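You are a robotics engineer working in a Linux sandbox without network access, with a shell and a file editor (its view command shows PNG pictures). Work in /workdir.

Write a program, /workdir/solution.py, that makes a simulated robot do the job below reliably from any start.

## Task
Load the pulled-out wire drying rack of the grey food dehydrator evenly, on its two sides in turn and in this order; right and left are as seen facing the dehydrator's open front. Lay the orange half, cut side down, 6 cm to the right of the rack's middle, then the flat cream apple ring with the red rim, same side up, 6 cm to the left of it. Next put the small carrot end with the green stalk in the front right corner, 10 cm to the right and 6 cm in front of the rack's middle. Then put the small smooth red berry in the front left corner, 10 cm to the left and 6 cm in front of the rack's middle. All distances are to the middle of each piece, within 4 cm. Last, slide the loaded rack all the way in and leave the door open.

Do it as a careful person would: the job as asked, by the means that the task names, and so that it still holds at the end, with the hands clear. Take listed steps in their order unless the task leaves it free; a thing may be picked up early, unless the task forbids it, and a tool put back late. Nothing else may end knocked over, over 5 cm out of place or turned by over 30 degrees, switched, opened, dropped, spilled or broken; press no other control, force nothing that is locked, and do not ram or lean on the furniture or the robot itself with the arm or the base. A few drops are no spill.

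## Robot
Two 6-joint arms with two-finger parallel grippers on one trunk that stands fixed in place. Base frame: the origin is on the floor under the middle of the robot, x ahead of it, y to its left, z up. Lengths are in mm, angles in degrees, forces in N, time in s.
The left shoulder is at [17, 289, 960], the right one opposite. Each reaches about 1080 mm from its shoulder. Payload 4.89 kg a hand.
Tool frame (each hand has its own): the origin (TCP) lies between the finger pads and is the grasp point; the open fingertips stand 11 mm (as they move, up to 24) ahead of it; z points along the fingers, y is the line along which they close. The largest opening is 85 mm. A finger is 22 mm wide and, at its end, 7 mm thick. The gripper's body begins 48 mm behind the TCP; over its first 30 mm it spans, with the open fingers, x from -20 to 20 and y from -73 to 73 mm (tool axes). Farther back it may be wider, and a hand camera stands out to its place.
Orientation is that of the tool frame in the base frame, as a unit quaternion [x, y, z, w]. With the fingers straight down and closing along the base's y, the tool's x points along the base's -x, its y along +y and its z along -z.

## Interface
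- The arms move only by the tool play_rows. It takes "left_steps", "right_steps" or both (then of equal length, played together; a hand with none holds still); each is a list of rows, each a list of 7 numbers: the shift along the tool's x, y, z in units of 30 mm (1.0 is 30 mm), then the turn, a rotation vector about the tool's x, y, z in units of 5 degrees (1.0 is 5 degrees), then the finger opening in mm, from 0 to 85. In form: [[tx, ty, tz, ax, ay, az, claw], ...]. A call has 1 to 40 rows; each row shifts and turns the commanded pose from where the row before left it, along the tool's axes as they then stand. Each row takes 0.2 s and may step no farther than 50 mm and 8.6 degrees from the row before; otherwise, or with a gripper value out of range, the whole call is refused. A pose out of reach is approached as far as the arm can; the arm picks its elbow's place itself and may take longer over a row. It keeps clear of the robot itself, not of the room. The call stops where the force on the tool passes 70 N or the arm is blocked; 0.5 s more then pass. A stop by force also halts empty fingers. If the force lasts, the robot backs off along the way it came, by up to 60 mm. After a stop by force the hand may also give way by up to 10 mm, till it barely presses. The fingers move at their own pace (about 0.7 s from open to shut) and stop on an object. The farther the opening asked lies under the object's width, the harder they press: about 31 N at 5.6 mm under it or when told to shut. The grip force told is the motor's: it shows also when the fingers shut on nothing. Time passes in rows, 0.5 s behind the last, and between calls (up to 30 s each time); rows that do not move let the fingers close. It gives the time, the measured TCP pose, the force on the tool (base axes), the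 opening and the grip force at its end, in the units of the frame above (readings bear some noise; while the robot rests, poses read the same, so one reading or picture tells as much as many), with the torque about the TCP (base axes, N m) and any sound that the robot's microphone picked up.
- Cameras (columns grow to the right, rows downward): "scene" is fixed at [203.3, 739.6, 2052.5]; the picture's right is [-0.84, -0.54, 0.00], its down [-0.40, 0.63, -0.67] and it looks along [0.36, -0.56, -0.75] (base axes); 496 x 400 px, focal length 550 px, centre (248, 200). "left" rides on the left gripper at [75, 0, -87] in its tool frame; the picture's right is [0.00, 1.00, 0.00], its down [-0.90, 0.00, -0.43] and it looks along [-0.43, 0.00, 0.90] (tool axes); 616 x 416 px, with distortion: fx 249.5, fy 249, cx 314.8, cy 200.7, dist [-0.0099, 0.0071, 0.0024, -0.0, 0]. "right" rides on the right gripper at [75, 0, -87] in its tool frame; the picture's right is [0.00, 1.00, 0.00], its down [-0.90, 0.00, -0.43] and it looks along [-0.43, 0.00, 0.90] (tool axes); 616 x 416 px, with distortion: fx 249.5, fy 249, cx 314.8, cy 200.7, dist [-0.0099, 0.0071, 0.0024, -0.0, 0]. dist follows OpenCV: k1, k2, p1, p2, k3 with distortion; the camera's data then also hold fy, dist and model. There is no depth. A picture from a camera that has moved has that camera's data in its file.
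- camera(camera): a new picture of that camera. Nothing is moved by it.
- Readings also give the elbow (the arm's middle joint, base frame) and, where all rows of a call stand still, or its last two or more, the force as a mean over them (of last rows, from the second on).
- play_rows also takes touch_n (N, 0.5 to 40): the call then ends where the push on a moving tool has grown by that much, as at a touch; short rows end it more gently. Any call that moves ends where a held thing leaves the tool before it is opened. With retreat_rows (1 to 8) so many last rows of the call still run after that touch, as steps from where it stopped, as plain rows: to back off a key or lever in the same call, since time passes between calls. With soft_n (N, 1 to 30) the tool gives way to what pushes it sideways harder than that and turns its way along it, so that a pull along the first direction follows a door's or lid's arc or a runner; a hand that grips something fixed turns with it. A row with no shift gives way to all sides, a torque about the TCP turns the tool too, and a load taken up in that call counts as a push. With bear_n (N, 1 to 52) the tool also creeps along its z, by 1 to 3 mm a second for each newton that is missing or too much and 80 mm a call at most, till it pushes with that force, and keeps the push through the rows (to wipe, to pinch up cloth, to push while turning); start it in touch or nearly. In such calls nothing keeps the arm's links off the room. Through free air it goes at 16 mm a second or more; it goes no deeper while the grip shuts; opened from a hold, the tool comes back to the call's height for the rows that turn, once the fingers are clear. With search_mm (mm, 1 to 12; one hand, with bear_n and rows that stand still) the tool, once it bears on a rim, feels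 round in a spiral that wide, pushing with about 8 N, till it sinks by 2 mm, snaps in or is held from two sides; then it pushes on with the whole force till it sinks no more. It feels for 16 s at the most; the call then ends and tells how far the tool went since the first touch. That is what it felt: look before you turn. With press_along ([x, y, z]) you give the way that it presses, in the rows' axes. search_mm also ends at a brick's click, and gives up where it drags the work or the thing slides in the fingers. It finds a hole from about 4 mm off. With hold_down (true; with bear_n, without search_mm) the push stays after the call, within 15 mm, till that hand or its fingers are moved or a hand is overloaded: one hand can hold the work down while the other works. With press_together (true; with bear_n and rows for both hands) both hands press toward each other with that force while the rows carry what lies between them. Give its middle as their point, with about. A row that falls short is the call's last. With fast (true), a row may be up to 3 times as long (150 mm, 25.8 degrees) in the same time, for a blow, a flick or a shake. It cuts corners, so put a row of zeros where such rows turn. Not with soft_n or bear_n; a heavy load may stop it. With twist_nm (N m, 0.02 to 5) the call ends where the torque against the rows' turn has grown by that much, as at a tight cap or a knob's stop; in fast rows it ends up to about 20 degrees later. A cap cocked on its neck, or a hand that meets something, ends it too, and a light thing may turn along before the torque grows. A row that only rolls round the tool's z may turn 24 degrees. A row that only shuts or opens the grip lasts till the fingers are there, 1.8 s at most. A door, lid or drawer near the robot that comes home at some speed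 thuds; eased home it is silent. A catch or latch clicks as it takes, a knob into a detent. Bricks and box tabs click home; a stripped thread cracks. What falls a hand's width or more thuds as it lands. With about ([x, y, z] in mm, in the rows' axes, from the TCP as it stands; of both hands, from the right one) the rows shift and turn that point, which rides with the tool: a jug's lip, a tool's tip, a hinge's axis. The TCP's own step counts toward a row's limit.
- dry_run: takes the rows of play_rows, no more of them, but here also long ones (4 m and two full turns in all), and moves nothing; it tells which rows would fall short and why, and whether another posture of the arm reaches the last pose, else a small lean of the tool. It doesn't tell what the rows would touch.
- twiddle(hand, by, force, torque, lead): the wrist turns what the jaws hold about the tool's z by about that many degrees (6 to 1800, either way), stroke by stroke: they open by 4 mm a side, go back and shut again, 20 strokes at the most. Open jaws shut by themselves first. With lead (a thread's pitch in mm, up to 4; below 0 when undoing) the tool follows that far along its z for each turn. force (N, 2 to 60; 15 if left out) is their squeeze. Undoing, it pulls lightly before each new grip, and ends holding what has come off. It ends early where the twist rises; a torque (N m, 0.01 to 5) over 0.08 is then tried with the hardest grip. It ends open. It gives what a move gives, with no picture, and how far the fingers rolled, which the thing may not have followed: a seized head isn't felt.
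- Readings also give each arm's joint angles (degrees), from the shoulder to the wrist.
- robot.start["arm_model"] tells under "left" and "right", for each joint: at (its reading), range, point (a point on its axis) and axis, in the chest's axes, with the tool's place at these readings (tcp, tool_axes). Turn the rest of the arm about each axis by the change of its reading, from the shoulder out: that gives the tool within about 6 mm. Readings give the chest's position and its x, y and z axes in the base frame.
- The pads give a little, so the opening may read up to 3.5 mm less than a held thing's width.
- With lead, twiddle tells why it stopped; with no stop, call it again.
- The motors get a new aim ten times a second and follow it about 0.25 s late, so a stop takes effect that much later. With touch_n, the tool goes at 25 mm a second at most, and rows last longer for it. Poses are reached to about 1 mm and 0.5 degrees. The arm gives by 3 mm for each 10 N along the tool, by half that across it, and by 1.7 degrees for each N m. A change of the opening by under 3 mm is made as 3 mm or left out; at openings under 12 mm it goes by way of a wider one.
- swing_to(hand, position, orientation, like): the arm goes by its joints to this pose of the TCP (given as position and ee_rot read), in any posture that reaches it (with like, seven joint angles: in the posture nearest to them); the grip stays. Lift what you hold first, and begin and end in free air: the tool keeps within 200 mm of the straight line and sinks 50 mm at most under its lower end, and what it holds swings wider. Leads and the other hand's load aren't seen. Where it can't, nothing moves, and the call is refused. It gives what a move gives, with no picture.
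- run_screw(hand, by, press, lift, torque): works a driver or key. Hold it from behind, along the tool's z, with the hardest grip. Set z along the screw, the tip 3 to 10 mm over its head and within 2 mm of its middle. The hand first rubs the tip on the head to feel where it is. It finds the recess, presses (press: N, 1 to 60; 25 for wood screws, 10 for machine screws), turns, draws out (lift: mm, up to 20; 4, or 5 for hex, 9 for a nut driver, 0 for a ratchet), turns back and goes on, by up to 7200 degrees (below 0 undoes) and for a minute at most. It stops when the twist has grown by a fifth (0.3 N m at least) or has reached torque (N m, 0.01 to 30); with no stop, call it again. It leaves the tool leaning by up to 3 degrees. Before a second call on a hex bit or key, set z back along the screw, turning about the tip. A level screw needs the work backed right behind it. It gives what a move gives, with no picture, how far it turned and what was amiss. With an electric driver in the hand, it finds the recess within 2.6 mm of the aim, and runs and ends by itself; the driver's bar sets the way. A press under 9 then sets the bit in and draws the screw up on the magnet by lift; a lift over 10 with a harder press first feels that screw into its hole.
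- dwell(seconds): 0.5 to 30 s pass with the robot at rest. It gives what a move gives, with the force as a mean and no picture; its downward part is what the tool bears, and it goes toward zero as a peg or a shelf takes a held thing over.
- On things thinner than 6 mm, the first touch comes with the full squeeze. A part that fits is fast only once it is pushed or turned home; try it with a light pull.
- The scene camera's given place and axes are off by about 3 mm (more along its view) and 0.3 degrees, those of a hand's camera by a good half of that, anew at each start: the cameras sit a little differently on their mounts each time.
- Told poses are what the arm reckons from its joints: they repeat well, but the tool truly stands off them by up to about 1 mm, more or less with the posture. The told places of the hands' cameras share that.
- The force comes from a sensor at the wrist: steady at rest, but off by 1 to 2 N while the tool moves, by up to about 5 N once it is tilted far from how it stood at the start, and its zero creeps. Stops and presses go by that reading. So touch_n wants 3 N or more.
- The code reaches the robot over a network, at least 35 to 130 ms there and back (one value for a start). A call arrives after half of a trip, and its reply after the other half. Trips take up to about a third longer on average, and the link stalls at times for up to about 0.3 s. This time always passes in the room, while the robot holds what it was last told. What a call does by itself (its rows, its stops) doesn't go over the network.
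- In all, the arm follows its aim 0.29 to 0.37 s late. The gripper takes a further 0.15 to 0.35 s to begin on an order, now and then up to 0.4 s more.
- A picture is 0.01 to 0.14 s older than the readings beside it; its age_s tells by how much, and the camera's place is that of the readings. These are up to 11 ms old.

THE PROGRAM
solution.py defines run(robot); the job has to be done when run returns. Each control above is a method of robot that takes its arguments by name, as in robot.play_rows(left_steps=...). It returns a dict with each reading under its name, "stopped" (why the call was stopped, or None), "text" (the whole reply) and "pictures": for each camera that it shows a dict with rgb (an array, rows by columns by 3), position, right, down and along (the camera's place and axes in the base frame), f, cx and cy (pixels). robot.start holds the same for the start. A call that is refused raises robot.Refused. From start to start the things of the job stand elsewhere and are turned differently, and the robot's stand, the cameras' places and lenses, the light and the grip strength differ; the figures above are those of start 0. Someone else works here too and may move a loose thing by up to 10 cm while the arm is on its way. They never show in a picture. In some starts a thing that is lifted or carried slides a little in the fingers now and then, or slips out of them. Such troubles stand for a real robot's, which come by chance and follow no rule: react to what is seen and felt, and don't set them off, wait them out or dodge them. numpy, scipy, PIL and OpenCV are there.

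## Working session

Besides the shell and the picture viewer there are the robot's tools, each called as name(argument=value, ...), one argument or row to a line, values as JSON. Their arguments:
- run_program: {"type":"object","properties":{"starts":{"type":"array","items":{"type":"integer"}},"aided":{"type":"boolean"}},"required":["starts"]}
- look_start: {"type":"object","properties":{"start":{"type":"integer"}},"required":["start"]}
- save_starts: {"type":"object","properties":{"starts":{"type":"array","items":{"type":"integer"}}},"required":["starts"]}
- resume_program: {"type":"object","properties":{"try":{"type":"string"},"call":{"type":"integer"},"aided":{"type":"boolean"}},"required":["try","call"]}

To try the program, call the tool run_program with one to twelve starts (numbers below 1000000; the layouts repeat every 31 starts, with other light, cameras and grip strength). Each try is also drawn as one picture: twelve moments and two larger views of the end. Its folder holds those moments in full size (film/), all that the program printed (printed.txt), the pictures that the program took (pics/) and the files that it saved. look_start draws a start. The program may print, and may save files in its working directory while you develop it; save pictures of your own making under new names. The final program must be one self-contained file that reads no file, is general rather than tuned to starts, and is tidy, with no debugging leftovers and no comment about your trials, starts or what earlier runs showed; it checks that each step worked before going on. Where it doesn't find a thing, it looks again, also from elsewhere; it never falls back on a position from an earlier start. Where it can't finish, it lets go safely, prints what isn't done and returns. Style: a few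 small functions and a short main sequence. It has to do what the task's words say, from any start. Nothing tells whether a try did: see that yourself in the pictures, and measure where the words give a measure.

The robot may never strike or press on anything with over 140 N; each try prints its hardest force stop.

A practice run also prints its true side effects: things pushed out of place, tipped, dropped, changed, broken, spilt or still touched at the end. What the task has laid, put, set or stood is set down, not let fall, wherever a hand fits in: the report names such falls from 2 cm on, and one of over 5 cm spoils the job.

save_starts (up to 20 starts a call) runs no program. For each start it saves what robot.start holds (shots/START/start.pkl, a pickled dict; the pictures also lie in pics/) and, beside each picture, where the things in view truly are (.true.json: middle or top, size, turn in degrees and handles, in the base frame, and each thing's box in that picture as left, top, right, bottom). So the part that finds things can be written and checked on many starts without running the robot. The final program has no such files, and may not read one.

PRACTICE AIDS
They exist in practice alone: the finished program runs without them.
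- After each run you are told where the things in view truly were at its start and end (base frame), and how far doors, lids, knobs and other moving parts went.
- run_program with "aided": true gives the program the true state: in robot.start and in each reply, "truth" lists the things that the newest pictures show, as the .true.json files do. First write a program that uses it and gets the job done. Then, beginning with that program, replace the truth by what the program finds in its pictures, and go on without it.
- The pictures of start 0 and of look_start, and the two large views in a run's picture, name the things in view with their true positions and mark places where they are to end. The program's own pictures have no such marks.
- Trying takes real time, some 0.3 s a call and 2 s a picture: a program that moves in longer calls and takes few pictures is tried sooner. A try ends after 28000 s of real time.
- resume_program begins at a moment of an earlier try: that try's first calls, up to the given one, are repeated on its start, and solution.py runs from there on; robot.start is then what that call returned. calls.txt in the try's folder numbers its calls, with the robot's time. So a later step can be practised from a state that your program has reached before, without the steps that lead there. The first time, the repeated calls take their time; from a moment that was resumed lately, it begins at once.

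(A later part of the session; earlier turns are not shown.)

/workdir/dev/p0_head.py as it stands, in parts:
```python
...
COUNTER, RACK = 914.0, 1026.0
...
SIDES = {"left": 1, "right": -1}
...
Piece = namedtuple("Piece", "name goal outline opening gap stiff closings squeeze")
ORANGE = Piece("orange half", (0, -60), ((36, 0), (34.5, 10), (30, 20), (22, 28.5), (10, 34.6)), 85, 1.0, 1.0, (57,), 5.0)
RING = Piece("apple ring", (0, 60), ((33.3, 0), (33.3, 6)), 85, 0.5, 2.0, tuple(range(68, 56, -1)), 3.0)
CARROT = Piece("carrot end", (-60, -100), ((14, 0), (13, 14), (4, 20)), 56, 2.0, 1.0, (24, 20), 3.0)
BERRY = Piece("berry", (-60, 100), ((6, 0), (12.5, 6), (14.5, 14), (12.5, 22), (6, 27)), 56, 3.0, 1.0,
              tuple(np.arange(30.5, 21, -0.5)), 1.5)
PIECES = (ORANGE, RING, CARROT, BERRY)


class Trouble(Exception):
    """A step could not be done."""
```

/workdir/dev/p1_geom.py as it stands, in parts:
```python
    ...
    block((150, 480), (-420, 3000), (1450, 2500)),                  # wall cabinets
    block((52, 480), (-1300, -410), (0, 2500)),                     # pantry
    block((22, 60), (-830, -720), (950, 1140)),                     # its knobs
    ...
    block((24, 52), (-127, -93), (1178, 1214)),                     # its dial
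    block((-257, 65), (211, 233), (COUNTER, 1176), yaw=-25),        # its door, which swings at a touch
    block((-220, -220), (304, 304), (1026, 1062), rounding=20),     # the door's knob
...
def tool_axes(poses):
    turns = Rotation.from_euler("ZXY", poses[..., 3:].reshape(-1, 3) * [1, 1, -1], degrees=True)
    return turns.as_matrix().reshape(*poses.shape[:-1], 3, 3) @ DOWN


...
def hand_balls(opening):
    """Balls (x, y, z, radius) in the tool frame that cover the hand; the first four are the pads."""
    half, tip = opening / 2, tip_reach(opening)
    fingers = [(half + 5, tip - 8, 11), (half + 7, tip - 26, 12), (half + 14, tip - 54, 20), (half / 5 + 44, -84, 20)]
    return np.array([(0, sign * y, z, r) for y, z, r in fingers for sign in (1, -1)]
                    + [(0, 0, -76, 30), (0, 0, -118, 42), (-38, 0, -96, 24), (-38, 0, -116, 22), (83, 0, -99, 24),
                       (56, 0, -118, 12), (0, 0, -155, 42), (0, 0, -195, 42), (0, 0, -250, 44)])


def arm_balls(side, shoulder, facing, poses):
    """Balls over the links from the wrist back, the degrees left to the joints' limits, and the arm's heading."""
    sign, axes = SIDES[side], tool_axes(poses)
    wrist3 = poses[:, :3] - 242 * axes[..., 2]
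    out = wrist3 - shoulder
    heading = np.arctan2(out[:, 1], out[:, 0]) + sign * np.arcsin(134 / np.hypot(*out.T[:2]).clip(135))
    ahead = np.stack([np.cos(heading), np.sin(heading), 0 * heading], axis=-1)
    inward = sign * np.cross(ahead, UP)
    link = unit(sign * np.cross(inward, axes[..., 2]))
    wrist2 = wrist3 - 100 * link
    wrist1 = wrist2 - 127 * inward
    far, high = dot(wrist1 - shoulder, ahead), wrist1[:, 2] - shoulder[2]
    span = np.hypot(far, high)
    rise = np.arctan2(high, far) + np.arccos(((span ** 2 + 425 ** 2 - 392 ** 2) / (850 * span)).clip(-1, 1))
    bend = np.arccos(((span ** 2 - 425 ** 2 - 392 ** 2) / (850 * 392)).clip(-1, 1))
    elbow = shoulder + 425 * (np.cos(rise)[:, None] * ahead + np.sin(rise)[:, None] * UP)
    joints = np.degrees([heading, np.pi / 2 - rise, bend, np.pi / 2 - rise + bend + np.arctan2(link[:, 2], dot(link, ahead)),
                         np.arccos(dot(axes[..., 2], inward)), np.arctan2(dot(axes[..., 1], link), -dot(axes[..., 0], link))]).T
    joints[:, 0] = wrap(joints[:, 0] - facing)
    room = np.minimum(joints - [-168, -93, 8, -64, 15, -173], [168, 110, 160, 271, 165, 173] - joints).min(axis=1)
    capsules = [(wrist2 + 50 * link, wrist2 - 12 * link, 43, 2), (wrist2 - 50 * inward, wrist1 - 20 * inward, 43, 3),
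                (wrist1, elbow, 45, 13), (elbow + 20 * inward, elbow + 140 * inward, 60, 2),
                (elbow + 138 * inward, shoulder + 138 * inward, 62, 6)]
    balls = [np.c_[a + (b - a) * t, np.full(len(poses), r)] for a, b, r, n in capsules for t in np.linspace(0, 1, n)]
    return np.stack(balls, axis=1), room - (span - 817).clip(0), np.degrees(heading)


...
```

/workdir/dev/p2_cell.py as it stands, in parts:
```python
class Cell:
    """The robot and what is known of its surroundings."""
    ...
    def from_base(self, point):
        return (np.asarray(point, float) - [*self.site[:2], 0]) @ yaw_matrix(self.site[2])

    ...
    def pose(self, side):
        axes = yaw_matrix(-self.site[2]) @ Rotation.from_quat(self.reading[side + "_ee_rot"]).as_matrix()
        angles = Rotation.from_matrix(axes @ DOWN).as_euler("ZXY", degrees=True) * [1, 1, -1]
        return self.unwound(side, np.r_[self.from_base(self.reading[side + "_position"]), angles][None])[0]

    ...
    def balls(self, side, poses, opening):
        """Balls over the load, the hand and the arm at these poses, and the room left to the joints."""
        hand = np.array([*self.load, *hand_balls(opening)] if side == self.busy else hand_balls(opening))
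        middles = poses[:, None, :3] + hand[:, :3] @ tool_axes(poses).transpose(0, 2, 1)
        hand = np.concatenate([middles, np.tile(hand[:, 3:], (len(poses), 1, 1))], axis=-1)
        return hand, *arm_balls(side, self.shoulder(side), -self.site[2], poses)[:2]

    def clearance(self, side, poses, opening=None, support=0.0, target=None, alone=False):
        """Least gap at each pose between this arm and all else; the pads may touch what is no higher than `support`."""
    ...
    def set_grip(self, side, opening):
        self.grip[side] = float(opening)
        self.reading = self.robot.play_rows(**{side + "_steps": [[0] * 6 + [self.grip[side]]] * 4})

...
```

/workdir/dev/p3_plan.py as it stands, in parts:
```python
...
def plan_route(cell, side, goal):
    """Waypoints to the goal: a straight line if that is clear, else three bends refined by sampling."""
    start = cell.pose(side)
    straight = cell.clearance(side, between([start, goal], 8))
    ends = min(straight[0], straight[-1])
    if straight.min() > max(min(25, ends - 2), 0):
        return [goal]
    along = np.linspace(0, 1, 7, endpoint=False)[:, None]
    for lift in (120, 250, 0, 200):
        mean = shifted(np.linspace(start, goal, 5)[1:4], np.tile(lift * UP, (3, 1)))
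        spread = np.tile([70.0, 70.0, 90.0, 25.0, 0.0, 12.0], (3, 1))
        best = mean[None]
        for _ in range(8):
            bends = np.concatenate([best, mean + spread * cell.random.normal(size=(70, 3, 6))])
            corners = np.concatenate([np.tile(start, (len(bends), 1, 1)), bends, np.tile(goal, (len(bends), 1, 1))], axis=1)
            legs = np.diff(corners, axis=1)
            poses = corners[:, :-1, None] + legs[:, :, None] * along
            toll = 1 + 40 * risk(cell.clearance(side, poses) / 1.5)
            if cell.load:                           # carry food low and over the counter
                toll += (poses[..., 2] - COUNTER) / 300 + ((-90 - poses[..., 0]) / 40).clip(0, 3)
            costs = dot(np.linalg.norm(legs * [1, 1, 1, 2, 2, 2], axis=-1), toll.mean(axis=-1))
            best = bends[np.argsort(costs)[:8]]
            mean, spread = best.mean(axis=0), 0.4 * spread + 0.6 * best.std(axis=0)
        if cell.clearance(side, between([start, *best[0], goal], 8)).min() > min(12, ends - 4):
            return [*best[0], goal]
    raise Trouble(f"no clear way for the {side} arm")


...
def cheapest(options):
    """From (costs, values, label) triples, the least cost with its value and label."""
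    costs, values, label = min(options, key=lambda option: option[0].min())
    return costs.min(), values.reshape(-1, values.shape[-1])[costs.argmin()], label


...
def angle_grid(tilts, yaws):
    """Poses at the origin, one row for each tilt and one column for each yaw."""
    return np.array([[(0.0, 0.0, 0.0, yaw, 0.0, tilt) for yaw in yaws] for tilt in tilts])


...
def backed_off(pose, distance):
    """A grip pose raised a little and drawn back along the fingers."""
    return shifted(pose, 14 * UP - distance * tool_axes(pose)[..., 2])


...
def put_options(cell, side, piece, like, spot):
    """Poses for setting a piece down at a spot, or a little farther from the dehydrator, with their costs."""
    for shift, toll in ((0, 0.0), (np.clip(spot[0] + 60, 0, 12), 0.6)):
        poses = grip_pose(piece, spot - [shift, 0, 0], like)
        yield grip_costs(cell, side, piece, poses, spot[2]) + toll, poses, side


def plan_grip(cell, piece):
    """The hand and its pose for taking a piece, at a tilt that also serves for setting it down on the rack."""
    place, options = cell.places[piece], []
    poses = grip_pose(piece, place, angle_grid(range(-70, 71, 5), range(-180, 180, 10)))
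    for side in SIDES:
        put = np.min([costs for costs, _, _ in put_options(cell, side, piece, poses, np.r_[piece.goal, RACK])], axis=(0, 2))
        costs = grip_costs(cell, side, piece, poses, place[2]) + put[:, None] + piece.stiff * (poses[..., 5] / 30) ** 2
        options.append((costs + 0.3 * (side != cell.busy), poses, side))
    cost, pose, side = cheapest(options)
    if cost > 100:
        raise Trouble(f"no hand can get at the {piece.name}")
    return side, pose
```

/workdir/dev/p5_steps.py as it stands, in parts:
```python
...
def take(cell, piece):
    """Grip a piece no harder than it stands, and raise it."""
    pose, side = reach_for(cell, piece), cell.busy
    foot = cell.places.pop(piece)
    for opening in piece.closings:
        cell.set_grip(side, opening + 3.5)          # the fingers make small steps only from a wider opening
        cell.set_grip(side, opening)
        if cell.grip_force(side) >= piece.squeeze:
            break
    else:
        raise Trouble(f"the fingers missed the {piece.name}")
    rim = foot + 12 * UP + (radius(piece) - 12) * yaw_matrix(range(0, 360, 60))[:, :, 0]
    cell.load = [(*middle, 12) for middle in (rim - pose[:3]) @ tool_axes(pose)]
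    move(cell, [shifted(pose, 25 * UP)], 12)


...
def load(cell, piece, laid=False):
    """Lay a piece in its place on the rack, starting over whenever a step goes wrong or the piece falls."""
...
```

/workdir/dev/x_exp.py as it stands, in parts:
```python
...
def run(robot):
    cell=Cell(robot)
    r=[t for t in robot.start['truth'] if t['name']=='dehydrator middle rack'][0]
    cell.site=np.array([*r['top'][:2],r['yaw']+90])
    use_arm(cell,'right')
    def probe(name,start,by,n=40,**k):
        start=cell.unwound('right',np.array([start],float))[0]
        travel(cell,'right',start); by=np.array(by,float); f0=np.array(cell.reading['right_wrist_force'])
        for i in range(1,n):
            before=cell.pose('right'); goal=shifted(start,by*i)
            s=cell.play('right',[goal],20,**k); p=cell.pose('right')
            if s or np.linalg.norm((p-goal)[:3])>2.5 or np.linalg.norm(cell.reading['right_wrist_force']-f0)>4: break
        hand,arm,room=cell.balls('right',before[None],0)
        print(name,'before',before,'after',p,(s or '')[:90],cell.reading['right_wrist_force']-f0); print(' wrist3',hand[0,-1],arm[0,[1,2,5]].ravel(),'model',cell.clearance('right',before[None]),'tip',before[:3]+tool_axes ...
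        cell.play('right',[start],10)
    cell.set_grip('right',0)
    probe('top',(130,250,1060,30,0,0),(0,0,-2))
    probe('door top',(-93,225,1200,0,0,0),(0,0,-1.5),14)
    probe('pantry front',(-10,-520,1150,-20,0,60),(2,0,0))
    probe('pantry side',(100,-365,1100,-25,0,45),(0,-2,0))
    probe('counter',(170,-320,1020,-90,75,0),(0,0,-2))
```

run_program(
  starts=[21],
  aided=true,
)

```text
start 21: the program crashed; ended at 90 s after 61 calls; force stops 0; side effects: none; picture: runs/021_start21/film.png
truly, at the start (base frame, mm): orange half middle [200.0, -722.0, 932.0], turned 138.0 degrees; dehydrator middle rack top [502.0, -559.0, 1026.0], turned -135.0 degrees; apple ring middle [715.0, -234.0, 917.0], turned 36.0 degrees; carrot end middle [282.0, -757.0, 924.0], turned -154.0 degrees; frozen strawberry middle [827.0, -225.0, 927.0], turned 105.0 degrees; dehydrator middle tray middle [515.0, -571.0, 1024.0], slid to 170.0 (shut 0.0, open 170.0); dehydrator dial middle [454.0, -666.0, 1196.0], turned to 0.0 degrees (shut 0.0, open 180.0); upper pantry left door middle [115.0, -1043.0, 1597.0], turned to 0.0 degrees (shut 0.0, open 92.0); dehydrator door middle [591.0, -332.0, 1041.0], turned to 115.0 degrees (shut 0.0, open 115.0)
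truly, at the end (base frame, mm): orange half middle [202.0, -726.0, 931.0], turned 138.0 degrees; dehydrator middle rack top [502.0, -559.0, 1026.0], turned -135.0 degrees; apple ring middle [715.0, -234.0, 917.0], turned 36.0 degrees; carrot end middle [282.0, -757.0, 924.0], turned -154.0 degrees; frozen strawberry middle [827.0, -225.0, 927.0], turned 105.0 degrees; dehydrator middle tray middle [515.0, -571.0, 1024.0], slid to 170.0 (shut 0.0, open 170.0); food dehydrator cord middle [643.0, -1011.0, 963.0]; dehydrator dial middle [454.0, -666.0, 1196.0], turned to 0.0 degrees (shut 0.0, open 180.0); food dehydrator plug middle [640.0, -1092.0, 1080.0], turned -135.0 degrees; dehydrator top tray middle [635.0, -691.0, 1094.0], slid to 0.0 (shut 0.0, open 170.0); dehydrator bottom tray middle [635.0, -691.0, 954.0], slid to 0.0 (shut 0.0, open 170.0); food dehydrator middle [648.0, -704.0, 1071.0], turned -135.0 degrees; pot cabinet drawer middle [491.0, -660.0, 785.0], slid to 0.0 (shut 0.0, open 384.0)
truly, parts that move: dehydrator middle tray slides from 0 (shut) to 170 (open) mm: 170 at the start, 170 to 170 on the way, 170 at the end; dehydrator dial turns from 0 (shut) to 180 (open) degrees: 0 at the start, 0 to 0 on the way, 0 at the end; upper pantry left door turns from 0 (shut) to 92 (open) degrees: 0 at the start, 0 to 0 on the way, 0 at the end; dehydrator door turns from 0 (shut) to 115 (open) degrees: 115 at the start, 115 to 115 on the way, 115 at the end; dehydrator top tray slides from 0 (shut) to 170 (open) mm: 0 at the start, 0 to 0 on the way, 0 at the end; dehydrator bottom tray slides from 0 (shut) to 170 (open) mm: 0 at the start, 0 to 0 on the way, 0 at the end; egg cooker lid turns from 0 (shut) to 100 (open) degrees: -0 at the start,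 -0 to -0 on the way, -0 at the end; egg cooker button slides from 0 (shut) to 3 (open) mm: -0 at the start, -0 to -0 on the way, -0 at the end
top before [ 130.2  250.  1047.9   30.2   -0.2    0.3] after [ 130.2  250.3 1048.1   29.7   -0.1    0.2]  [ 1.4 -0.2 -0.9]
 wrist3 [ 128.8  250.2 1297.9   44. ] [  31.8  194.4 1289.4   43.    67.1  157.1 1289.4   43.   105.4   90.3 1289.4   45. ] model [14.4] tip [ 130.4  250.  1023.8]
door top before [ -92.9  224.6 1185.    -0.2   -0.    -0.4] after [ -93.2  225.  1185.    -0.1    0.     0.1]  [-2.1 -1.7  4.6]
 wrist3 [ -91.3  224.7 1435.    44. ] [-177.6  153.2 1427.6   43.  -136.5  122.4 1427.5   43.   -87.3   63.1 1427.5   45. ] model [-18.1] tip [ -93.1  224.6 1160.9]
pantry front before [  32.2 -520.2 1149.7  -19.9   -0.    59.9] after [  32.9 -520.2 1149.9  -20.    -0.    59.8]  [-3.9  2.1  0. ]
 wrist3 [-171.1 -446.5 1275.1   44. ] [-193.1 -382.2 1185.7   43.  -236.  -409.  1194.9   43.  -306.8 -439.3 1194.9   45. ] model [-6.] tip [  51.8 -527.3 1137.6]
pantry side before [  99.9 -381.1 1100.3  -25.1   -0.    45.2] after [  99.9 -381.2 1100.3  -25.1   -0.1   45.2]  [3.8 6.5 0.3]
 wrist3 [ -60.9 -305.8 1276.3   44. ] [-120.  -261.2 1191.9   43.  -142.6 -306.5 1200.3   43.  -188.1 -368.7 1200.3   45. ] model [5.3] tip [ 115.4 -388.3 1083.3]
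Traceback (most recent call last):
  File "solution.py", line 400, in run
    probe('counter',(170,-320,1020,-90,75,0),(0,0,-2))
    ~~~~~^^^^^^^^^^^^^^^^^^^^^^^^^^^^^^^^^^^^^^^^^^^^^
  File "solution.py", line 387, in probe
    travel(cell,'right',start); by=np.array(by,float); f0=np.array(cell.reading['right_wrist_force'])
    ~~~~~~^^^^^^^^^^^^^^^^^^^^
  File "solution.py", line 294, in travel
    raise Trouble(f"the {side} arm did not get there: {stopped}")
<run_path>.Trouble: the right arm did not get there: stopped in row 29 (right hand): the arm was blocked (forearm on something outside); the commanded pose is now the measured one
```

```bash
cd /workdir/dev && sed -i "s/(wrist1, elbow, 45, 13)/(wrist1, elbow, 63, 10)/; s/block((52, 480), (-1300, -410)/block((53, 480), (-1300, -402)/" p1_geom.py && python3 - <<'E'
s=open('x_exp.py').read()
a=s.index("    probe('top',")
s=s[:a]+'''    probe('wrist2 cap',(345,-135,1372,-90,80,0),(0,0,-2))
    probe('wrist3 side',(230,-235,985,0,0,0),(0,2,0))
    probe('wrist3 front',(-25,0,1060,0,0,0),(2,0,0))
    probe('hand side',(230,-225,1120,90,0,0),(0,2,0))
'''
open('x_exp.py','w').write(s)
E
cat p0_head.py p1_geom.py p2_cell.py p3_plan.py x_exp.py > ../solution.py; cd ..; python3 - <<'E'
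import numpy as np,pickle,time
np.set_printoptions(suppress=True,precision=1,linewidth=200)
exec(open('/workdir/solution.py').read())
d=pickle.load(open('/workdir/shots/21/start.pkl','rb'))
class R: start=d
c=Cell(R); c.site=np.array([502,-559,-45.])
for p in [(345,-135,1372,-90,80,0),(230,-235,985,0,0,0),(-25,0,1060,0,0,0),(230,-225,1120,90,0,0),(180,-235,985,0,0,0)]:
    p=np.array([p],float); hand,arm,room=c.balls('right',p,1)
    print(p,tool_axes(p)[0,:,2],room,c.clearance('right',p,1,alone=True),hand[0,-1],arm[0,[1,2,5],:3].ravel())
E
```

```text
[[ 345. -135. 1372.  -90.   80.    0.]] [ 1.   0.  -0.2] [69.] [-0.] [  98.8 -135.  1415.4   44. ] [  87.2 -132.9 1303.7   84.  -182.9 1315.6   75.8 -259.4 1315.6]
[[ 230. -235.  985.    0.    0.    0.]] [ 0.  0. -1.] [72.5] [4.1] [ 230. -235. 1235.   44.] [ 121.3 -208.1 1227.   120.9 -259.5 1227.   102.4 -334.2 1227. ]
[[ -25.    0. 1060.    0.    0.    0.]] [ 0.  0. -1.] [49.9] [6.9] [ -25.    0. 1310.   44.] [-134.8  -22.1 1302.  -113.2  -68.7 1302.   -98.  -144.2 1302. ]
[[ 230. -225. 1120.   90.    0.    0.]] [ 0.  0. -1.] [63.7] [2.] [ 230. -225. 1370.   44.] [ 120.9 -199.8 1362.   121.3 -251.2 1362.   103.9 -326.2 1362. ]
[[ 180. -235.  985.    0.    0.    0.]] [ 0.  0. -1.] [63.7] [1.8] [ 180. -235. 1235.   44.] [  71.9 -205.8 1227.    70.4 -257.2 1227.    50.3 -331.5 1227. ]
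```

```bash
cd /workdir/dev && python3 - <<'E'
s=open('x_exp.py').read()
a=s.index("    probe('wrist2 cap',")
s=s[:a]+'''    probe('wrist2 cap',(322,-135,1360,-90,80,0),(0,0,-2))
    probe('wrist2 side',(230,-238,985,0,0,0),(0,2,0))
    probe('wrist3 side',(100,-315,985,0,-20,0),(0,2,0))
    probe('hand front',(-25,0,1075,0,0,0),(2,0,0))
    probe('camera',(-80,0,1095,175,0,0),(2,0,0))
'''
open('x_exp.py','w').write(s)
E
cat p0_head.py p1_geom.py p2_cell.py p3_plan.py x_exp.py > ../solution.py; cd ..; python3 - <<'E'
import numpy as np,pickle,time
np.set_printoptions(suppress=True,precision=1,linewidth=200)
exec(open('/workdir/solution.py').read())
d=pickle.load(open('/workdir/shots/21/start.pkl','rb'))
class R: start=d
c=Cell(R); c.site=np.array([502,-559,-45.])
for p in [(322,-135,1360,-90,80,0),(230,-238,985,0,0,0),(100,-315,985,0,-20,0),(-25,0,1075,0,0,0),(-80,0,1095,175,0,0)]:
    p=np.array([p],float); hand,arm,room=c.balls('right',p,1)
    print(p,tool_axes(p)[0,:,2],room,c.clearance('right',p,1,alone=True),hand[0,-1],arm[0,[1,2,5],:3].ravel())
E
```

```text
[[ 322. -135. 1360.  -90.   80.    0.]] [ 1.   0.  -0.2] [68.7] [12.] [  75.8 -135.  1403.4   44. ] [  64.2 -132.8 1291.7   60.7 -182.7 1303.6   52.1 -259.3 1303.6]
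[[ 230. -238.  985.    0.    0.    0.]] [ 0.  0. -1.] [72.6] [2.4] [ 230. -238. 1235.   44.] [ 121.4 -210.6 1227.   120.8 -262.  1227.   101.9 -336.6 1227. ]
[[ 100. -315.  985.    0.  -20.    0.]] [ 0.  -0.3 -0.9] [48.8] [13.5] [ 100.  -229.5 1219.9   44. ] [  -6.4 -199.3 1200.4   -9.8 -250.6 1201.7  -32.6 -324.1 1201.7]
[[ -25.    0. 1075.    0.    0.    0.]] [ 0.  0. -1.] [51.8] [13.] [ -25.    0. 1325.   44.] [-134.8  -22.1 1317.  -113.2  -68.7 1317.   -98.  -144.2 1317. ]
[[ -80.    0. 1095.  175.    0.    0.]] [ 0.  0. -1.] [11.1] [23.3] [ -80.    0. 1345.   44.] [-189.1  -25.3 1337.  -166.1  -71.3 1337.  -148.7 -146.3 1337. ]
```

run_program(
  starts=[21],
  aided=true,
)

```text
start 21: the program crashed; ended at 24 s after 12 calls; force stops 0; side effects: none; picture: runs/022_start21/film.png
truly, at the start (base frame, mm): orange half middle [200.0, -722.0, 932.0], turned 138.0 degrees; dehydrator middle rack top [502.0, -559.0, 1026.0], turned -135.0 degrees; apple ring middle [715.0, -234.0, 917.0], turned 36.0 degrees; carrot end middle [282.0, -757.0, 924.0], turned -154.0 degrees; frozen strawberry middle [827.0, -225.0, 927.0], turned 105.0 degrees; dehydrator middle tray middle [515.0, -571.0, 1024.0], slid to 170.0 (shut 0.0, open 170.0); dehydrator dial middle [454.0, -666.0, 1196.0], turned to 0.0 degrees (shut 0.0, open 180.0); upper pantry left door middle [115.0, -1043.0, 1597.0], turned to 0.0 degrees (shut 0.0, open 92.0); dehydrator door middle [591.0, -332.0, 1041.0], turned to 115.0 degrees (shut 0.0, open 115.0)
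truly, at the end (base frame, mm): orange half middle [200.0, -722.0, 932.0], turned 138.0 degrees; dehydrator middle rack top [502.0, -559.0, 1026.0], turned -135.0 degrees; apple ring middle [715.0, -234.0, 917.0], turned 36.0 degrees; carrot end middle [282.0, -757.0, 924.0], turned -154.0 degrees; frozen strawberry middle [827.0, -225.0, 927.0], turned 105.0 degrees; dehydrator middle tray middle [515.0, -571.0, 1024.0], slid to 170.0 (shut 0.0, open 170.0); food dehydrator middle [648.0, -704.0, 1071.0], turned -135.0 degrees; dehydrator dial middle [454.0, -666.0, 1196.0], turned to 0.0 degrees (shut 0.0, open 180.0); dehydrator top tray middle [635.0, -691.0, 1094.0], slid to 0.0 (shut 0.0, open 170.0); food dehydrator plug middle [640.0, -1092.0, 1080.0], turned -135.0 degrees; food dehydrator cord middle [643.0, -1011.0, 963.0]; dehydrator bottom tray middle [635.0, -691.0, 954.0], slid to 0.0 (shut 0.0, open 170.0)
truly, parts that move: dehydrator middle tray slides from 0 (shut) to 170 (open) mm: 170 at the start, 170 to 170 on the way, 170 at the end; dehydrator dial turns from 0 (shut) to 180 (open) degrees: 0 at the start, 0 to 0 on the way, 0 at the end; upper pantry left door turns from 0 (shut) to 92 (open) degrees: 0 at the start, 0 to 0 on the way, 0 at the end; dehydrator door turns from 0 (shut) to 115 (open) degrees: 115 at the start, 115 to 115 on the way, 115 at the end; dehydrator top tray slides from 0 (shut) to 170 (open) mm: 0 at the start, 0 to 0 on the way, 0 at the end; dehydrator bottom tray slides from 0 (shut) to 170 (open) mm: 0 at the start, 0 to 0 on the way, 0 at the end
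wrist2 cap before [ 321.7 -134.9 1345.6  -90.4   79.9   -0.2] after [ 321.2 -135.1 1347.   -90.7   80.6   -0.5]  [0.1 0.4 0.1]
 wrist3 [  75.6 -134.  1389.3   44. ] [  63.9 -131.9 1277.7   43.    60.5 -181.8 1289.5   43.    52.  -258.4 1289.5   63. ] model [4.7] tip [ 345.5 -135.  1341.4]
Traceback (most recent call last):
  File "solution.py", line 397, in run
    probe('wrist2 side',(230,-238,985,0,0,0),(0,2,0))
    ~~~~~^^^^^^^^^^^^^^^^^^^^^^^^^^^^^^^^^^^^^^^^^^^^
  File "solution.py", line 387, in probe
    travel(cell,'right',start); by=np.array(by,float); f0=np.array(cell.reading['right_wrist_force'])
    ~~~~~~^^^^^^^^^^^^^^^^^^^^
  File "solution.py", line 292, in travel
    stopped = cell.play(side, plan_route(cell, side, goal), 30 if cell.load else 35)
                              ~~~~~~~~~~^^^^^^^^^^^^^^^^^^
  File "solution.py", line 286, in plan_route
    raise Trouble(f"no clear way for the {side} arm")
<run_path>.Trouble: no clear way for the right arm
```

```bash
cd /workdir/dev && sed -i "/wrist2 cap/d; /wrist2 side/d" x_exp.py && cat >> x_exp.py <<'E'
    probe('wrist1 link',(222,-135,1330,-90,45,0),(0,0,-2),60)
E
sed -i 's/travel(cell,.right.,start); by/travel(cell,"right",start); by/' x_exp.py && cat p0_head.py p1_geom.py p2_cell.py p3_plan.py x_exp.py > ../solution.py && sed -i '$d' ../solution.py
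```

```text
(no output)
```

run_program(
  starts=[21],
  aided=true,
)

```text
start 21: the program ran to its end; ended at 69 s after 52 calls; force stops 0; side effects: none; picture: runs/023_start21/film.png
truly, at the start (base frame, mm): orange half middle [200.0, -722.0, 932.0], turned 138.0 degrees; dehydrator middle rack top [502.0, -559.0, 1026.0], turned -135.0 degrees; apple ring middle [715.0, -234.0, 917.0], turned 36.0 degrees; carrot end middle [282.0, -757.0, 924.0], turned -154.0 degrees; frozen strawberry middle [827.0, -225.0, 927.0], turned 105.0 degrees; dehydrator middle tray middle [515.0, -571.0, 1024.0], slid to 170.0 (shut 0.0, open 170.0); dehydrator dial middle [454.0, -666.0, 1196.0], turned to 0.0 degrees (shut 0.0, open 180.0); upper pantry left door middle [115.0, -1043.0, 1597.0], turned to 0.0 degrees (shut 0.0, open 92.0); dehydrator door middle [591.0, -332.0, 1041.0], turned to 115.0 degrees (shut 0.0, open 115.0)
truly, at the end (base frame, mm): orange half middle [200.0, -722.0, 932.0], turned 138.0 degrees; dehydrator middle rack top [503.0, -557.0, 1026.0], turned -135.0 degrees; apple ring middle [715.0, -234.0, 917.0], turned 36.0 degrees; carrot end middle [282.0, -757.0, 924.0], turned -154.0 degrees; frozen strawberry middle [827.0, -225.0, 927.0], turned 105.0 degrees; dehydrator middle tray middle [515.0, -569.0, 1024.0], slid to 170.0 (shut 0.0, open 170.0); dehydrator dial middle [454.0, -664.0, 1196.0], turned to 0.0 degrees (shut 0.0, open 180.0); dehydrator door middle [593.0, -330.0, 1041.0], turned to 115.0 degrees (shut 0.0, open 115.0); dehydrator top tray middle [635.0, -690.0, 1094.0], slid to 0.0 (shut 0.0, open 170.0); food dehydrator middle [648.0, -703.0, 1071.0], turned -135.0 degrees; dehydrator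 bottom tray middle [635.0, -690.0, 954.0], slid to 0.0 (shut 0.0, open 170.0); pot cabinet drawer middle [491.0, -660.0, 785.0], slid to 0.0 (shut 0.0, open 384.0); lid middle [869.0, -545.0, 1033.0], turned -135.0 degrees; wide-mouth jar middle [869.0, -545.0, 975.0], turned -135.0 degrees
truly, parts that move: dehydrator middle tray slides from 0 (shut) to 170 (open) mm: 170 at the start, 170 to 170 on the way, 170 at the end; dehydrator dial turns from 0 (shut) to 180 (open) degrees: 0 at the start, 0 to 0 on the way, 0 at the end; upper pantry left door turns from 0 (shut) to 92 (open) degrees: 0 at the start, 0 to 0 on the way, 0 at the end; dehydrator door turns from 0 (shut) to 115 (open) degrees: 115 at the start, 115 to 115 on the way, 115 at the end; pot cabinet drawer slides from 0 (shut) to 384 (open) mm: 0 at the start, 0 to 0 on the way, 0 at the end; dehydrator bottom tray slides from 0 (shut) to 170 (open) mm: 0 at the start, 0 to 0 on the way, 0 at the end; dehydrator top tray slides from 0 (shut) to 170 (open) mm: 0 at the start, 0 to 0 on the way, 0 at the end
wrist3 side before [ 100.2 -293.2  985.4    0.2  -20.2   -0. ] after [  95.9 -301.4  986.     0.2  -20.1    0. ] stopped in row 1 (right hand): the arm was blocked (forearm on something outside); the com [0.7 1.2 0.3]
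 wrist3 [ 100.  -206.9 1220.    44. ] [  -7.9 -181.4 1202.    43.    -9.  -232.8 1203.1   43.   -28.5 -307.3 1203.1   63. ] model [-6.9] tip [ 100.2 -301.6  962.8]
hand front before [  -1.3   -1.2 1075.3   -0.     0.2    0.2] after [  -0.4    0.2 1075.4   -0.3    0.1    0.7]  [-4.5  2.1 -1.5]
 wrist3 [  -2.1   -2.  1325.3   44. ] [-112.2  -22.5 1316.9   43.   -91.2  -69.4 1316.9   43.   -77.2 -145.1 1316.9   63. ] model [-10.4] tip [  -1.3   -1.1 1051.2]
camera before [ -46.7    0.7 1094.6  174.9    0.1   -0.6] after [ -44.5   -0.1 1095.7  174.9    0.1   -0.6]  [-2.9  4.4  0.5]
 wrist3 [ -49.1    1.4 1344.6   44. ] [-158.4  -22.3 1335.6   43.  -136.1  -68.7 1335.7   43.  -119.8 -143.9 1335.7   63. ] model [-9.1] tip [ -46.4    0.6 1070.5]
```

```bash
cd /workdir/dev && python3 - <<'E'
s=open('p1_geom.py').read()
a=s.index("    capsules = ["); b=s.index("    balls = [np.c_")
s=s[:a]+'''    capsules = [(wrist2 + 50 * link, wrist2 - 10 * link, 49, 2), (wrist2 - 20 * inward, wrist1, 61, 3),
                (wrist1, elbow, 63, 10), (elbow + 20 * inward, elbow + 140 * inward, 66, 2),
                (elbow + 138 * inward, shoulder + 138 * inward, 68, 6)]
'''+s[b:]
s=s.replace("(0, 0, -155, 42), (0, 0, -195, 42), (0, 0, -250, 44)","(0, 0, -155, 43), (0, 0, -195, 46), (0, 0, -250, 47)")
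s=s.replace("(COUNTER, 1176), yaw=-25)","(COUNTER, 1170), yaw=-25)")
open('p1_geom.py','w').write(s)
E
cat > table.py <<'E'
import numpy as np,pickle,time,sys
src=''.join(open(f'/workdir/dev/{n}.py').read() for n in ['p0_head','p1_geom','p2_cell','p3_plan'])
exec(src)
NAMES=dict(zip(PIECES,['orange half','apple ring','carrot end','frozen strawberry']))
from common import load as ld
EXTRA={11:(191,-243),17:(200,-260)}
for i in (map(int,sys.argv[1:]) if sys.argv[1:] else range(31)):
    d,T=ld(i)
    class R: start=d
    c=Cell(R); r=T['dehydrator middle rack']; c.site=np.array([*r['top'][:2],r['yaw']+90])
    for p,n in NAMES.items():
        if n in T: c.places[p]=np.r_[c.from_base(T[n]['centre'])[:2],COUNTER]
    out=[]
    for p in PIECES:
        if p not in c.places: out.append('   ?'); c.places[p]=np.r_[p.goal,RACK]; continue
        pl=c.places[p]
        try: side,pose=plan_grip(c,p)
        except Trouble: out.append(f'NONE {pl[:2].round()}'); c.places[p]=np.r_[p.goal,RACK]; continue
        g=c.clearance(side,np.stack([pose]+[backed_off(pose,k) for k in (0,30,60,90)]),p.opening,COUNTER,p,alone=True).min()
        _,pp,_=cheapest(put_options(c,side,p,angle_grid([pose[5]],range(-180,180,10)),np.r_[p.goal,RACK]))
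        g2=c.clearance(side,np.stack([pp]+[backed_off(pp,k) for k in (0,30,60,90)]),p.opening,RACK,p,alone=True).min()
        c.places[p]=np.r_[p.goal,RACK]; c.busy=side
        out.append(f'{pl[0]:4.0f} {pl[1]:4.0f} {side[0]} y{pose[3]:4.0f} t{pose[5]:3.0f} {g:2.0f}/{g2:2.0f}')
    print(f'{i:2d}',c.site[:2].astype(int),' | '.join(out))
E
python3 table.py
```

```text
 0 [750  10]  136 -260 r y  20 t 25 30/24 |   -8  307 l y-150 t 15 41/21 |   18 -306 r y -10 t  0 40/23 |  -92  313 l y-130 t 15 31/20
 1 [750 -40]  143 -260 r y  20 t 30 34/30 |  -94  361 l y -60 t 15 41/21 |  -16 -357 r y  10 t  5 40/23 |   47  582 l y   0 t 20 18/16
 2 [ 700 -140]  154 -260 r y  20 t 25 32/24 |  -20  270 l y -90 t 15 28/22 |   16 -318 r y -20 t  0 40/23 |  -20  555 l y   0 t -5 39/22
 3 [750 -90]  -82 -214 r y  30 t 30 37/30 |  -58  539 l y   0 t 15 41/22 |   44 -310 r y -30 t  0 40/23 |   38  412 l y   0 t -5 42/22
 4 [700 -40]   11 -327 r y -30 t 30 36/30 |   40  516 l y  10 t 15 32/21 |  -41 -258 r y   0 t  0 40/23 | -103  595 l y   0 t-10 42/25
 5 [800  60]  221 -260 r y-160 t-50 11/23 |  171  380 l y -20 t 20 30/17 |  -40 -346 r y   0 t  0 40/23 | -124  500 l y   0 t-10 42/25
 6 [750 -90]   50 -324 r y -50 t 30 34/30 |  -57  393 l y -70 t 15 41/22 |  -72 -257 r y   0 t  0 40/23 |  -67  313 l y -90 t 15 42/20
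 7 [700 -40]  207 -260 r y   0 t 40 19/32 |   25  422 l y   0 t 15 41/21 |    6 -303 r y   0 t  0 40/23 |  -49  243 l y-110 t 25 12/14
 8 [750 -90]  112 -260 r y  30 t 25 38/24 |   27  376 l y -10 t 15 41/22 |  -28 -297 r y   0 t  0 40/23 |  -43  424 l y   0 t -5 42/22
 9 [850  10]  -35 -162 r y  80 t 35 24/30 |  -22  371 l y -20 t 15 34/21 |    6 -304 r y   0 t  5 41/23 | -105  323 l y-120 t 15 34/20
10 [750 -90]   89 -260 r y  30 t 25 39/24 |  -12  425 l y  40 t 15 41/22 |  -57 -324 r y   0 t  0 40/23 |  -50  355 l y   0 t -5 42/22
11 [800  60]    ? |  -22  454 l y   0 t 15 41/22 |   17 -329 r y -20 t  5 39/23 |  -19  258 l y-110 t 20 28/16
12 [850 110]  204 -260 r y-160 t-45 11/28 |  154  380 l y   0 t 15 28/24 |  -74 -305 r y   0 t 10 41/22 |   11  306 l y-110 t 10 39/20
13 [800 -40]  114 -260 r y  20 t 30 34/30 |  -94  404 l y   0 t 15 41/21 |  -47 -324 r y   0 t  0 40/23 |   19  264 l y-100 t 15 39/20
14 [750 -90]  151 -260 r y  20 t 30 34/30 |   26  376 l y   0 t 15 41/22 |  -38 -323 r y   0 t  0 40/23 |  -59  480 l y   0 t -5 42/22
15 [800 -40]   19 -329 r y -50 t 30 36/30 | -105  450 l y   0 t 15 41/21 |   -5 -242 r y  30 t  0 39/23 |  -24  322 l y -80 t 10 42/20
16 [ 750 -140]   50 -295 r y   0 t 30 36/30 |   25  267 l y -90 t 15 41/22 |  -50 -357 r y   0 t  0 40/23 | -124  386 l y -10 t  0 41/22
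17 [700  60]    ? |  173  380 l y -20 t 20 28/17 |   38 -320 r y -30 t  5 41/23 | -132  495 l y   0 t-10 42/25
18 [800  60]  227 -260 r y-160 t-55 12/15 |  177  380 l y -20 t 20 26/17 |   -2 -290 r y   0 t  0 40/23 |  -35  358 l y   0 t-10 42/25
19 [800 -40]  184 -260 r y  20 t 35 30/30 |   33  356 l y -10 t 15 41/21 |   17 -250 r y  20 t  0 40/23 |  -14  563 l y   0 t  0 41/22
20 [800 -90]   31 -219 r y  40 t 30 37/30 | -120  369 l y -80 t 15 41/22 |  -10 -329 r y   0 t  0 40/23 |   32  618 l y  20 t 15 23/20
21 [ 502 -559]  -98 -329 r y  50 t 30 37/30 |  -79  380 l y -20 t 55 24/17 |  -16 -296 r y  50 t  0 40/23 |   -6  466 l y 140 t-45 32/15
22 [750 -90]  172 -260 r y  20 t 30 34/30 |   36  405 l y   0 t 15 41/22 |  -30 -284 r y   0 t  0 40/23 |  -68  365 l y   0 t -5 42/22
23 [750 -90]  125 -260 r y  20 t 30 34/30 |  -96  376 l y -20 t 15 41/22 |  -24 -353 r y  10 t  0 40/23 | -107  553 l y   0 t -5 42/22
24 [700 -40]  -75 -245 r y  90 t 30 37/30 |   14  520 l y   0 t 15 41/21 |  -38 -324 r y   0 t  0 40/23 |  -36  288 l y-110 t 15 37/20
25 [700 -40]   50 -309 r y -10 t 30 29/30 |   27  361 l y -30 t 15 41/21 |  -22 -338 r y   0 t  0 40/23 |   -4  453 l y   0 t-10 42/25
26 [750  10]  194 -260 r y   0 t 40 19/32 |   45  328 l y -30 t 15 41/21 |  -52 -333 r y   0 t  0 40/23 |  -96  404 l y   0 t-10 42/25
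27 [ 750 -140]  128 -260 r y  30 t 25 39/24 |  -43  292 l y -90 t 15 38/22 |  -26 -323 r y   0 t  0 40/23 | -112  390 l y   0 t  0 41/22
28 [700 -40]  192 -260 r y  10 t 35 26/30 |  142  380 l y   0 t 15 41/21 |  -16 -318 r y   0 t  0 40/23 |  -43  646 l y   0 t-10 42/25
29 [700 160]  203 -260 r y-180 t-50  7/27 |    6  387 l y -20 t 15 41/24 |   27 -338 r y -20 t  5 30/23 |  -29  611 l y  20 t-10 42/25
30 [ 800 -140]  -39 -212 r y  50 t 30 37/30 |   39  434 l y   0 t 15 41/16 |   -5 -330 r y   0 t  0 40/23 | -103  325 l y-100 t 15 42/20
```

```bash
cd /workdir && sed -n 1,16p runs/019_start21/calls.txt; grep -E ' grip 5[7]| grip 60' runs/019_start1/log.txt | cut -c1-160 | head; cat > solution.py <<'E'
def run(robot):
    side='right'
    def g(x):
        r=robot.play_rows(**{side+'_steps':[[0]*6+[float(x)]]*3})
        r2=robot.dwell(seconds=0.5)
        print('ask %.1f'%x,r2[side+'_opening'],r2[side+'_gripper_force'],'Fz',r2[side+'_wrist_force'][2],end=' | ')
    for x in (70,66.5,63,60,57,54): g(x)
    print()
    for x in (75,69,75,66): g(x)
E
```

```text
1 3.8 s play_rows
2 7.1 s play_rows
3 7.2 s camera
4 9.7 s play_rows
5 9.8 s camera
6 12.0 s play_rows
7 14.4 s play_rows
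8 14.4 s camera
9 17.6 s play_rows
10 17.6 s camera
11 19.9 s play_rows
12 21.7 s play_rows
13 24.0 s play_rows
14 24.9 s play_rows
15 27.8 s play_rows
16 30.2 s play_rows
  25.2 cpu   1 set_ load/take r [ 142.3 -260.3  934.5   29.6    0.1   29.6] F [2.8, -0.4, 1.0] grip 60.5 65.9 15.5 
  27.0 cpu   1 set_ load/take r [ 142.2 -260.4  934.7   29.7    0.    29.7] F [2.5, -1.3, 1.6] grip 57.0 64.9 23.5 
  28.1 cpu   1 grip load/take r [ 142.2 -260.4  934.7   29.7    0.    29.7] F [2.8, -1.1, 1.5] grip 57.0 64.9 23.2 
  29.9 cpu   1 play take/move r [ 141.9 -260.4  958.    30.2   -0.1   30. ] F [2.2, -0.7, -3.2] grip 57.0 64.9 20.5 
  34.6 cpu   2 play put/travel r [ -12.5  -59.2 1074.9   -0.2    0.2   29.9] F [1.9, -0.6, -2.0] grip 57.0 64.9 20.5 
  36.1 cpu   2 play load/put r [ -13.1  -60.9 1056.2   -0.2    0.2   29.9] F [1.4, -0.7, -2.4] grip 57.0 64.9 20.8 
  38.4 cpu   2 play load/put r [ -12.5  -60.6 1047.1    0.4   -0.2   30. ] F [1.6, -0.3, -1.3] grip 57.0 64.9 20.2 stopped in row 9 (right hand): TOUCH
  39.5 cpu   2 grip holds/<genex r [ -12.4  -60.8 1047.1    0.4   -0.2   30. ] F [1.4, -0.5, -1.1] grip 57.0 64.9 20.5 
  40.5 cpu   2 grip holds/<genex r [ -12.4  -60.8 1047.1    0.4   -0.2   30. ] F [1.2, -0.4, -1.2] grip 57.0 64.9 20.1 
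```

resume_program(
  try="019_start21",
  call=14,
)

```text
start 21: the program ran to its end; ended at 55 s after 20 calls; force stops 0; side effects: orange half broken; picture: runs/024_start21/film.png
truly, at the start (base frame, mm): orange half middle [200.0, -722.0, 932.0], turned 138.0 degrees; dehydrator middle rack top [502.0, -559.0, 1026.0], turned -135.0 degrees; apple ring middle [715.0, -234.0, 917.0], turned 36.0 degrees; carrot end middle [282.0, -757.0, 924.0], turned -154.0 degrees; frozen strawberry middle [827.0, -225.0, 927.0], turned 105.0 degrees; dehydrator middle tray middle [515.0, -571.0, 1024.0], slid to 170.0 (shut 0.0, open 170.0); dehydrator dial middle [454.0, -666.0, 1196.0], turned to 0.0 degrees (shut 0.0, open 180.0); upper pantry left door middle [115.0, -1043.0, 1597.0], turned to 0.0 degrees (shut 0.0, open 92.0); dehydrator door middle [591.0, -332.0, 1041.0], turned to 115.0 degrees (shut 0.0, open 115.0)
truly, at the end (base frame, mm): orange half middle [201.0, -722.0, 932.0], turned 138.0 degrees; dehydrator middle rack top [502.0, -559.0, 1026.0], turned -135.0 degrees; apple ring middle [715.0, -234.0, 917.0], turned 36.0 degrees; carrot end middle [282.0, -757.0, 924.0], turned -154.0 degrees; frozen strawberry middle [827.0, -225.0, 927.0], turned 105.0 degrees; dehydrator middle tray middle [515.0, -571.0, 1024.0], slid to 170.0 (shut 0.0, open 170.0); pot cabinet drawer middle [491.0, -660.0, 785.0], slid to 0.0 (shut 0.0, open 384.0); dehydrator dial middle [454.0, -666.0, 1196.0], turned to 0.0 degrees (shut 0.0, open 180.0); dehydrator bottom tray middle [635.0, -691.0, 954.0], slid to 0.0 (shut 0.0, open 170.0)
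truly, parts that move: dehydrator middle tray slides from 0 (shut) to 170 (open) mm: 170 at the start, 170 to 170 on the way, 170 at the end; dehydrator dial turns from 0 (shut) to 180 (open) degrees: 0 at the start, 0 to 0 on the way, 0 at the end; upper pantry left door turns from 0 (shut) to 92 (open) degrees: 0 at the start, 0 to 0 on the way, 0 at the end; dehydrator door turns from 0 (shut) to 115 (open) degrees: 115 at the start, 115 to 115 on the way, 115 at the end; dehydrator top tray slides from 0 (shut) to 170 (open) mm: 0 at the start, 0 to 0 on the way, 0 at the end; pot cabinet drawer slides from 0 (shut) to 384 (open) mm: 0 at the start, 0 to 0 on the way, 0 at the end; dehydrator bottom tray slides from 0 (shut) to 170 (open) mm: 0 at the start, 0 to 0 on the way, 0 at the end
ask 70.0 70.4 0.0 Fz 0.1 | ask 66.5 67.7 4.5 Fz 0.4 | ask 63.0 66.1 11.0 Fz 3.3 | ask 60.0 63.2 14.6 Fz 3.1 | ask 57.0 60.5 16.8 Fz 4.5 | ask 54.0 58.3 20.8 Fz 6.8 | 
ask 75.0 75.2 0.0 Fz 0.1 | ask 69.0 69.1 0.1 Fz 0.8 | ask 75.0 75.2 0.0 Fz 0.7 | ask 66.0 66.4 0.0 Fz 0.3 |
```

```bash
cd /workdir/dev && python3 - <<'E'
s=open('p0_head.py').read()
a=s.index('ORANGE = '); b=s.index('PIECES = ')
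s=s[:a]+'''ORANGE = Piece("orange half", (0, -60), ((36, 0), (34.5, 10), (30, 20), (22, 28.5), (10, 34.6)), 85, 1.0, 1.0,
               (67.4, 64.3, 61.2), 5.0)
RING = Piece("apple ring", (0, 60), ((33.3, 0), (33.3, 6)), 85, 0.5, 2.0, (67.4, 64.3, 61.2, 58.1), 4.0)
CARROT = Piece("carrot end", (-60, -100), ((14, 0), (13, 14), (4, 20)), 56, 2.0, 1.0, (28.6, 25.5, 22.4), 4.0)
BERRY = Piece("berry", (-60, 100), ((6, 0), (12.5, 6), (14.5, 14), (12.5, 22), (6, 27)), 56, 3.0, 1.0,
              tuple(np.arange(30.5, 21, -0.5)), 1.5)
'''+s[b:]
open('p0_head.py','w').write(s)
s=open('p5_steps.py').read()
s=s.replace('''        cell.set_grip(side, opening + 3.5)          # the fingers make small steps only from a wider opening
''','''        if cell.grip[side] - opening < 3:           # the fingers make small steps only from a wider opening
            cell.set_grip(side, opening + 3.5)
''')
open('p5_steps.py','w').write(s)
s=open('p3_plan.py').read()
s=s.replace("angle_grid(range(-70, 71, 5), range(-180, 180, 10)))\n    for side in SIDES:\n        put = np.min([costs for costs, _, _ in put_options(cell, side, piece, poses, np","angle_grid(range(-65, 66, 5), range(-180, 180, 5)))\n    for side in SIDES:\n        put = np.min([costs for costs, _, _ in put_options(cell, side, piece, poses[:, ::2], np")
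s=s.replace('''    ends = min(straight[0], straight[-1])
''','''    ends = min(straight[0], straight[-1])
    if straight[-1] < 0:
        raise Trouble(f"there is no room for the {side} arm")
''')
open('p3_plan.py','w').write(s)
E
time python3 table.py 5 7 12 18 21 26 29; cat p0_head.py p1_geom.py p2_cell.py p3_plan.py p5_steps.py x_log.py x_aided.py > ../solution.py
```

```text
 5 [800  60]  221 -260 r y-160 t-50 11/23 |  171  380 l y -20 t 20 30/17 |  -40 -346 r y   0 t  0 40/23 | -124  500 l y   0 t-10 42/25
 7 [700 -40]  207 -260 r y   0 t 40 19/32 |   25  422 l y   0 t 15 41/21 |    6 -303 r y   0 t  0 40/23 |  -49  243 l y-115 t 25 13/14
12 [850 110]  204 -260 r y-155 t-50 16/23 |  154  380 l y   0 t 15 28/24 |  -74 -305 r y   0 t 10 41/22 |   11  306 l y-115 t 10 40/20
18 [800  60]  227 -260 r y-160 t-55 12/15 |  177  380 l y -20 t 20 26/17 |   -2 -290 r y   0 t  0 40/23 |  -35  358 l y   0 t-10 42/25
21 [ 502 -559]  -98 -329 r y  45 t 30 37/30 |  -79  380 l y -20 t 55 24/17 |  -16 -296 r y  45 t  0 40/23 |   -6  466 l y 135 t-45 32/15
26 [750  10]  194 -260 r y   0 t 40 19/32 |   45  328 l y -30 t 15 41/21 |  -52 -333 r y   0 t  0 40/23 |  -96  404 l y   0 t-10 42/25
29 [700 160]  203 -260 r y 175 t-55 13/21 |    6  387 l y -20 t 15 41/24 |   27 -338 r y -20 t  5 30/23 |  -29  611 l y  20 t-10 42/25
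real	0m27.854s
user	0m23.004s
sys	0m4.336s
```

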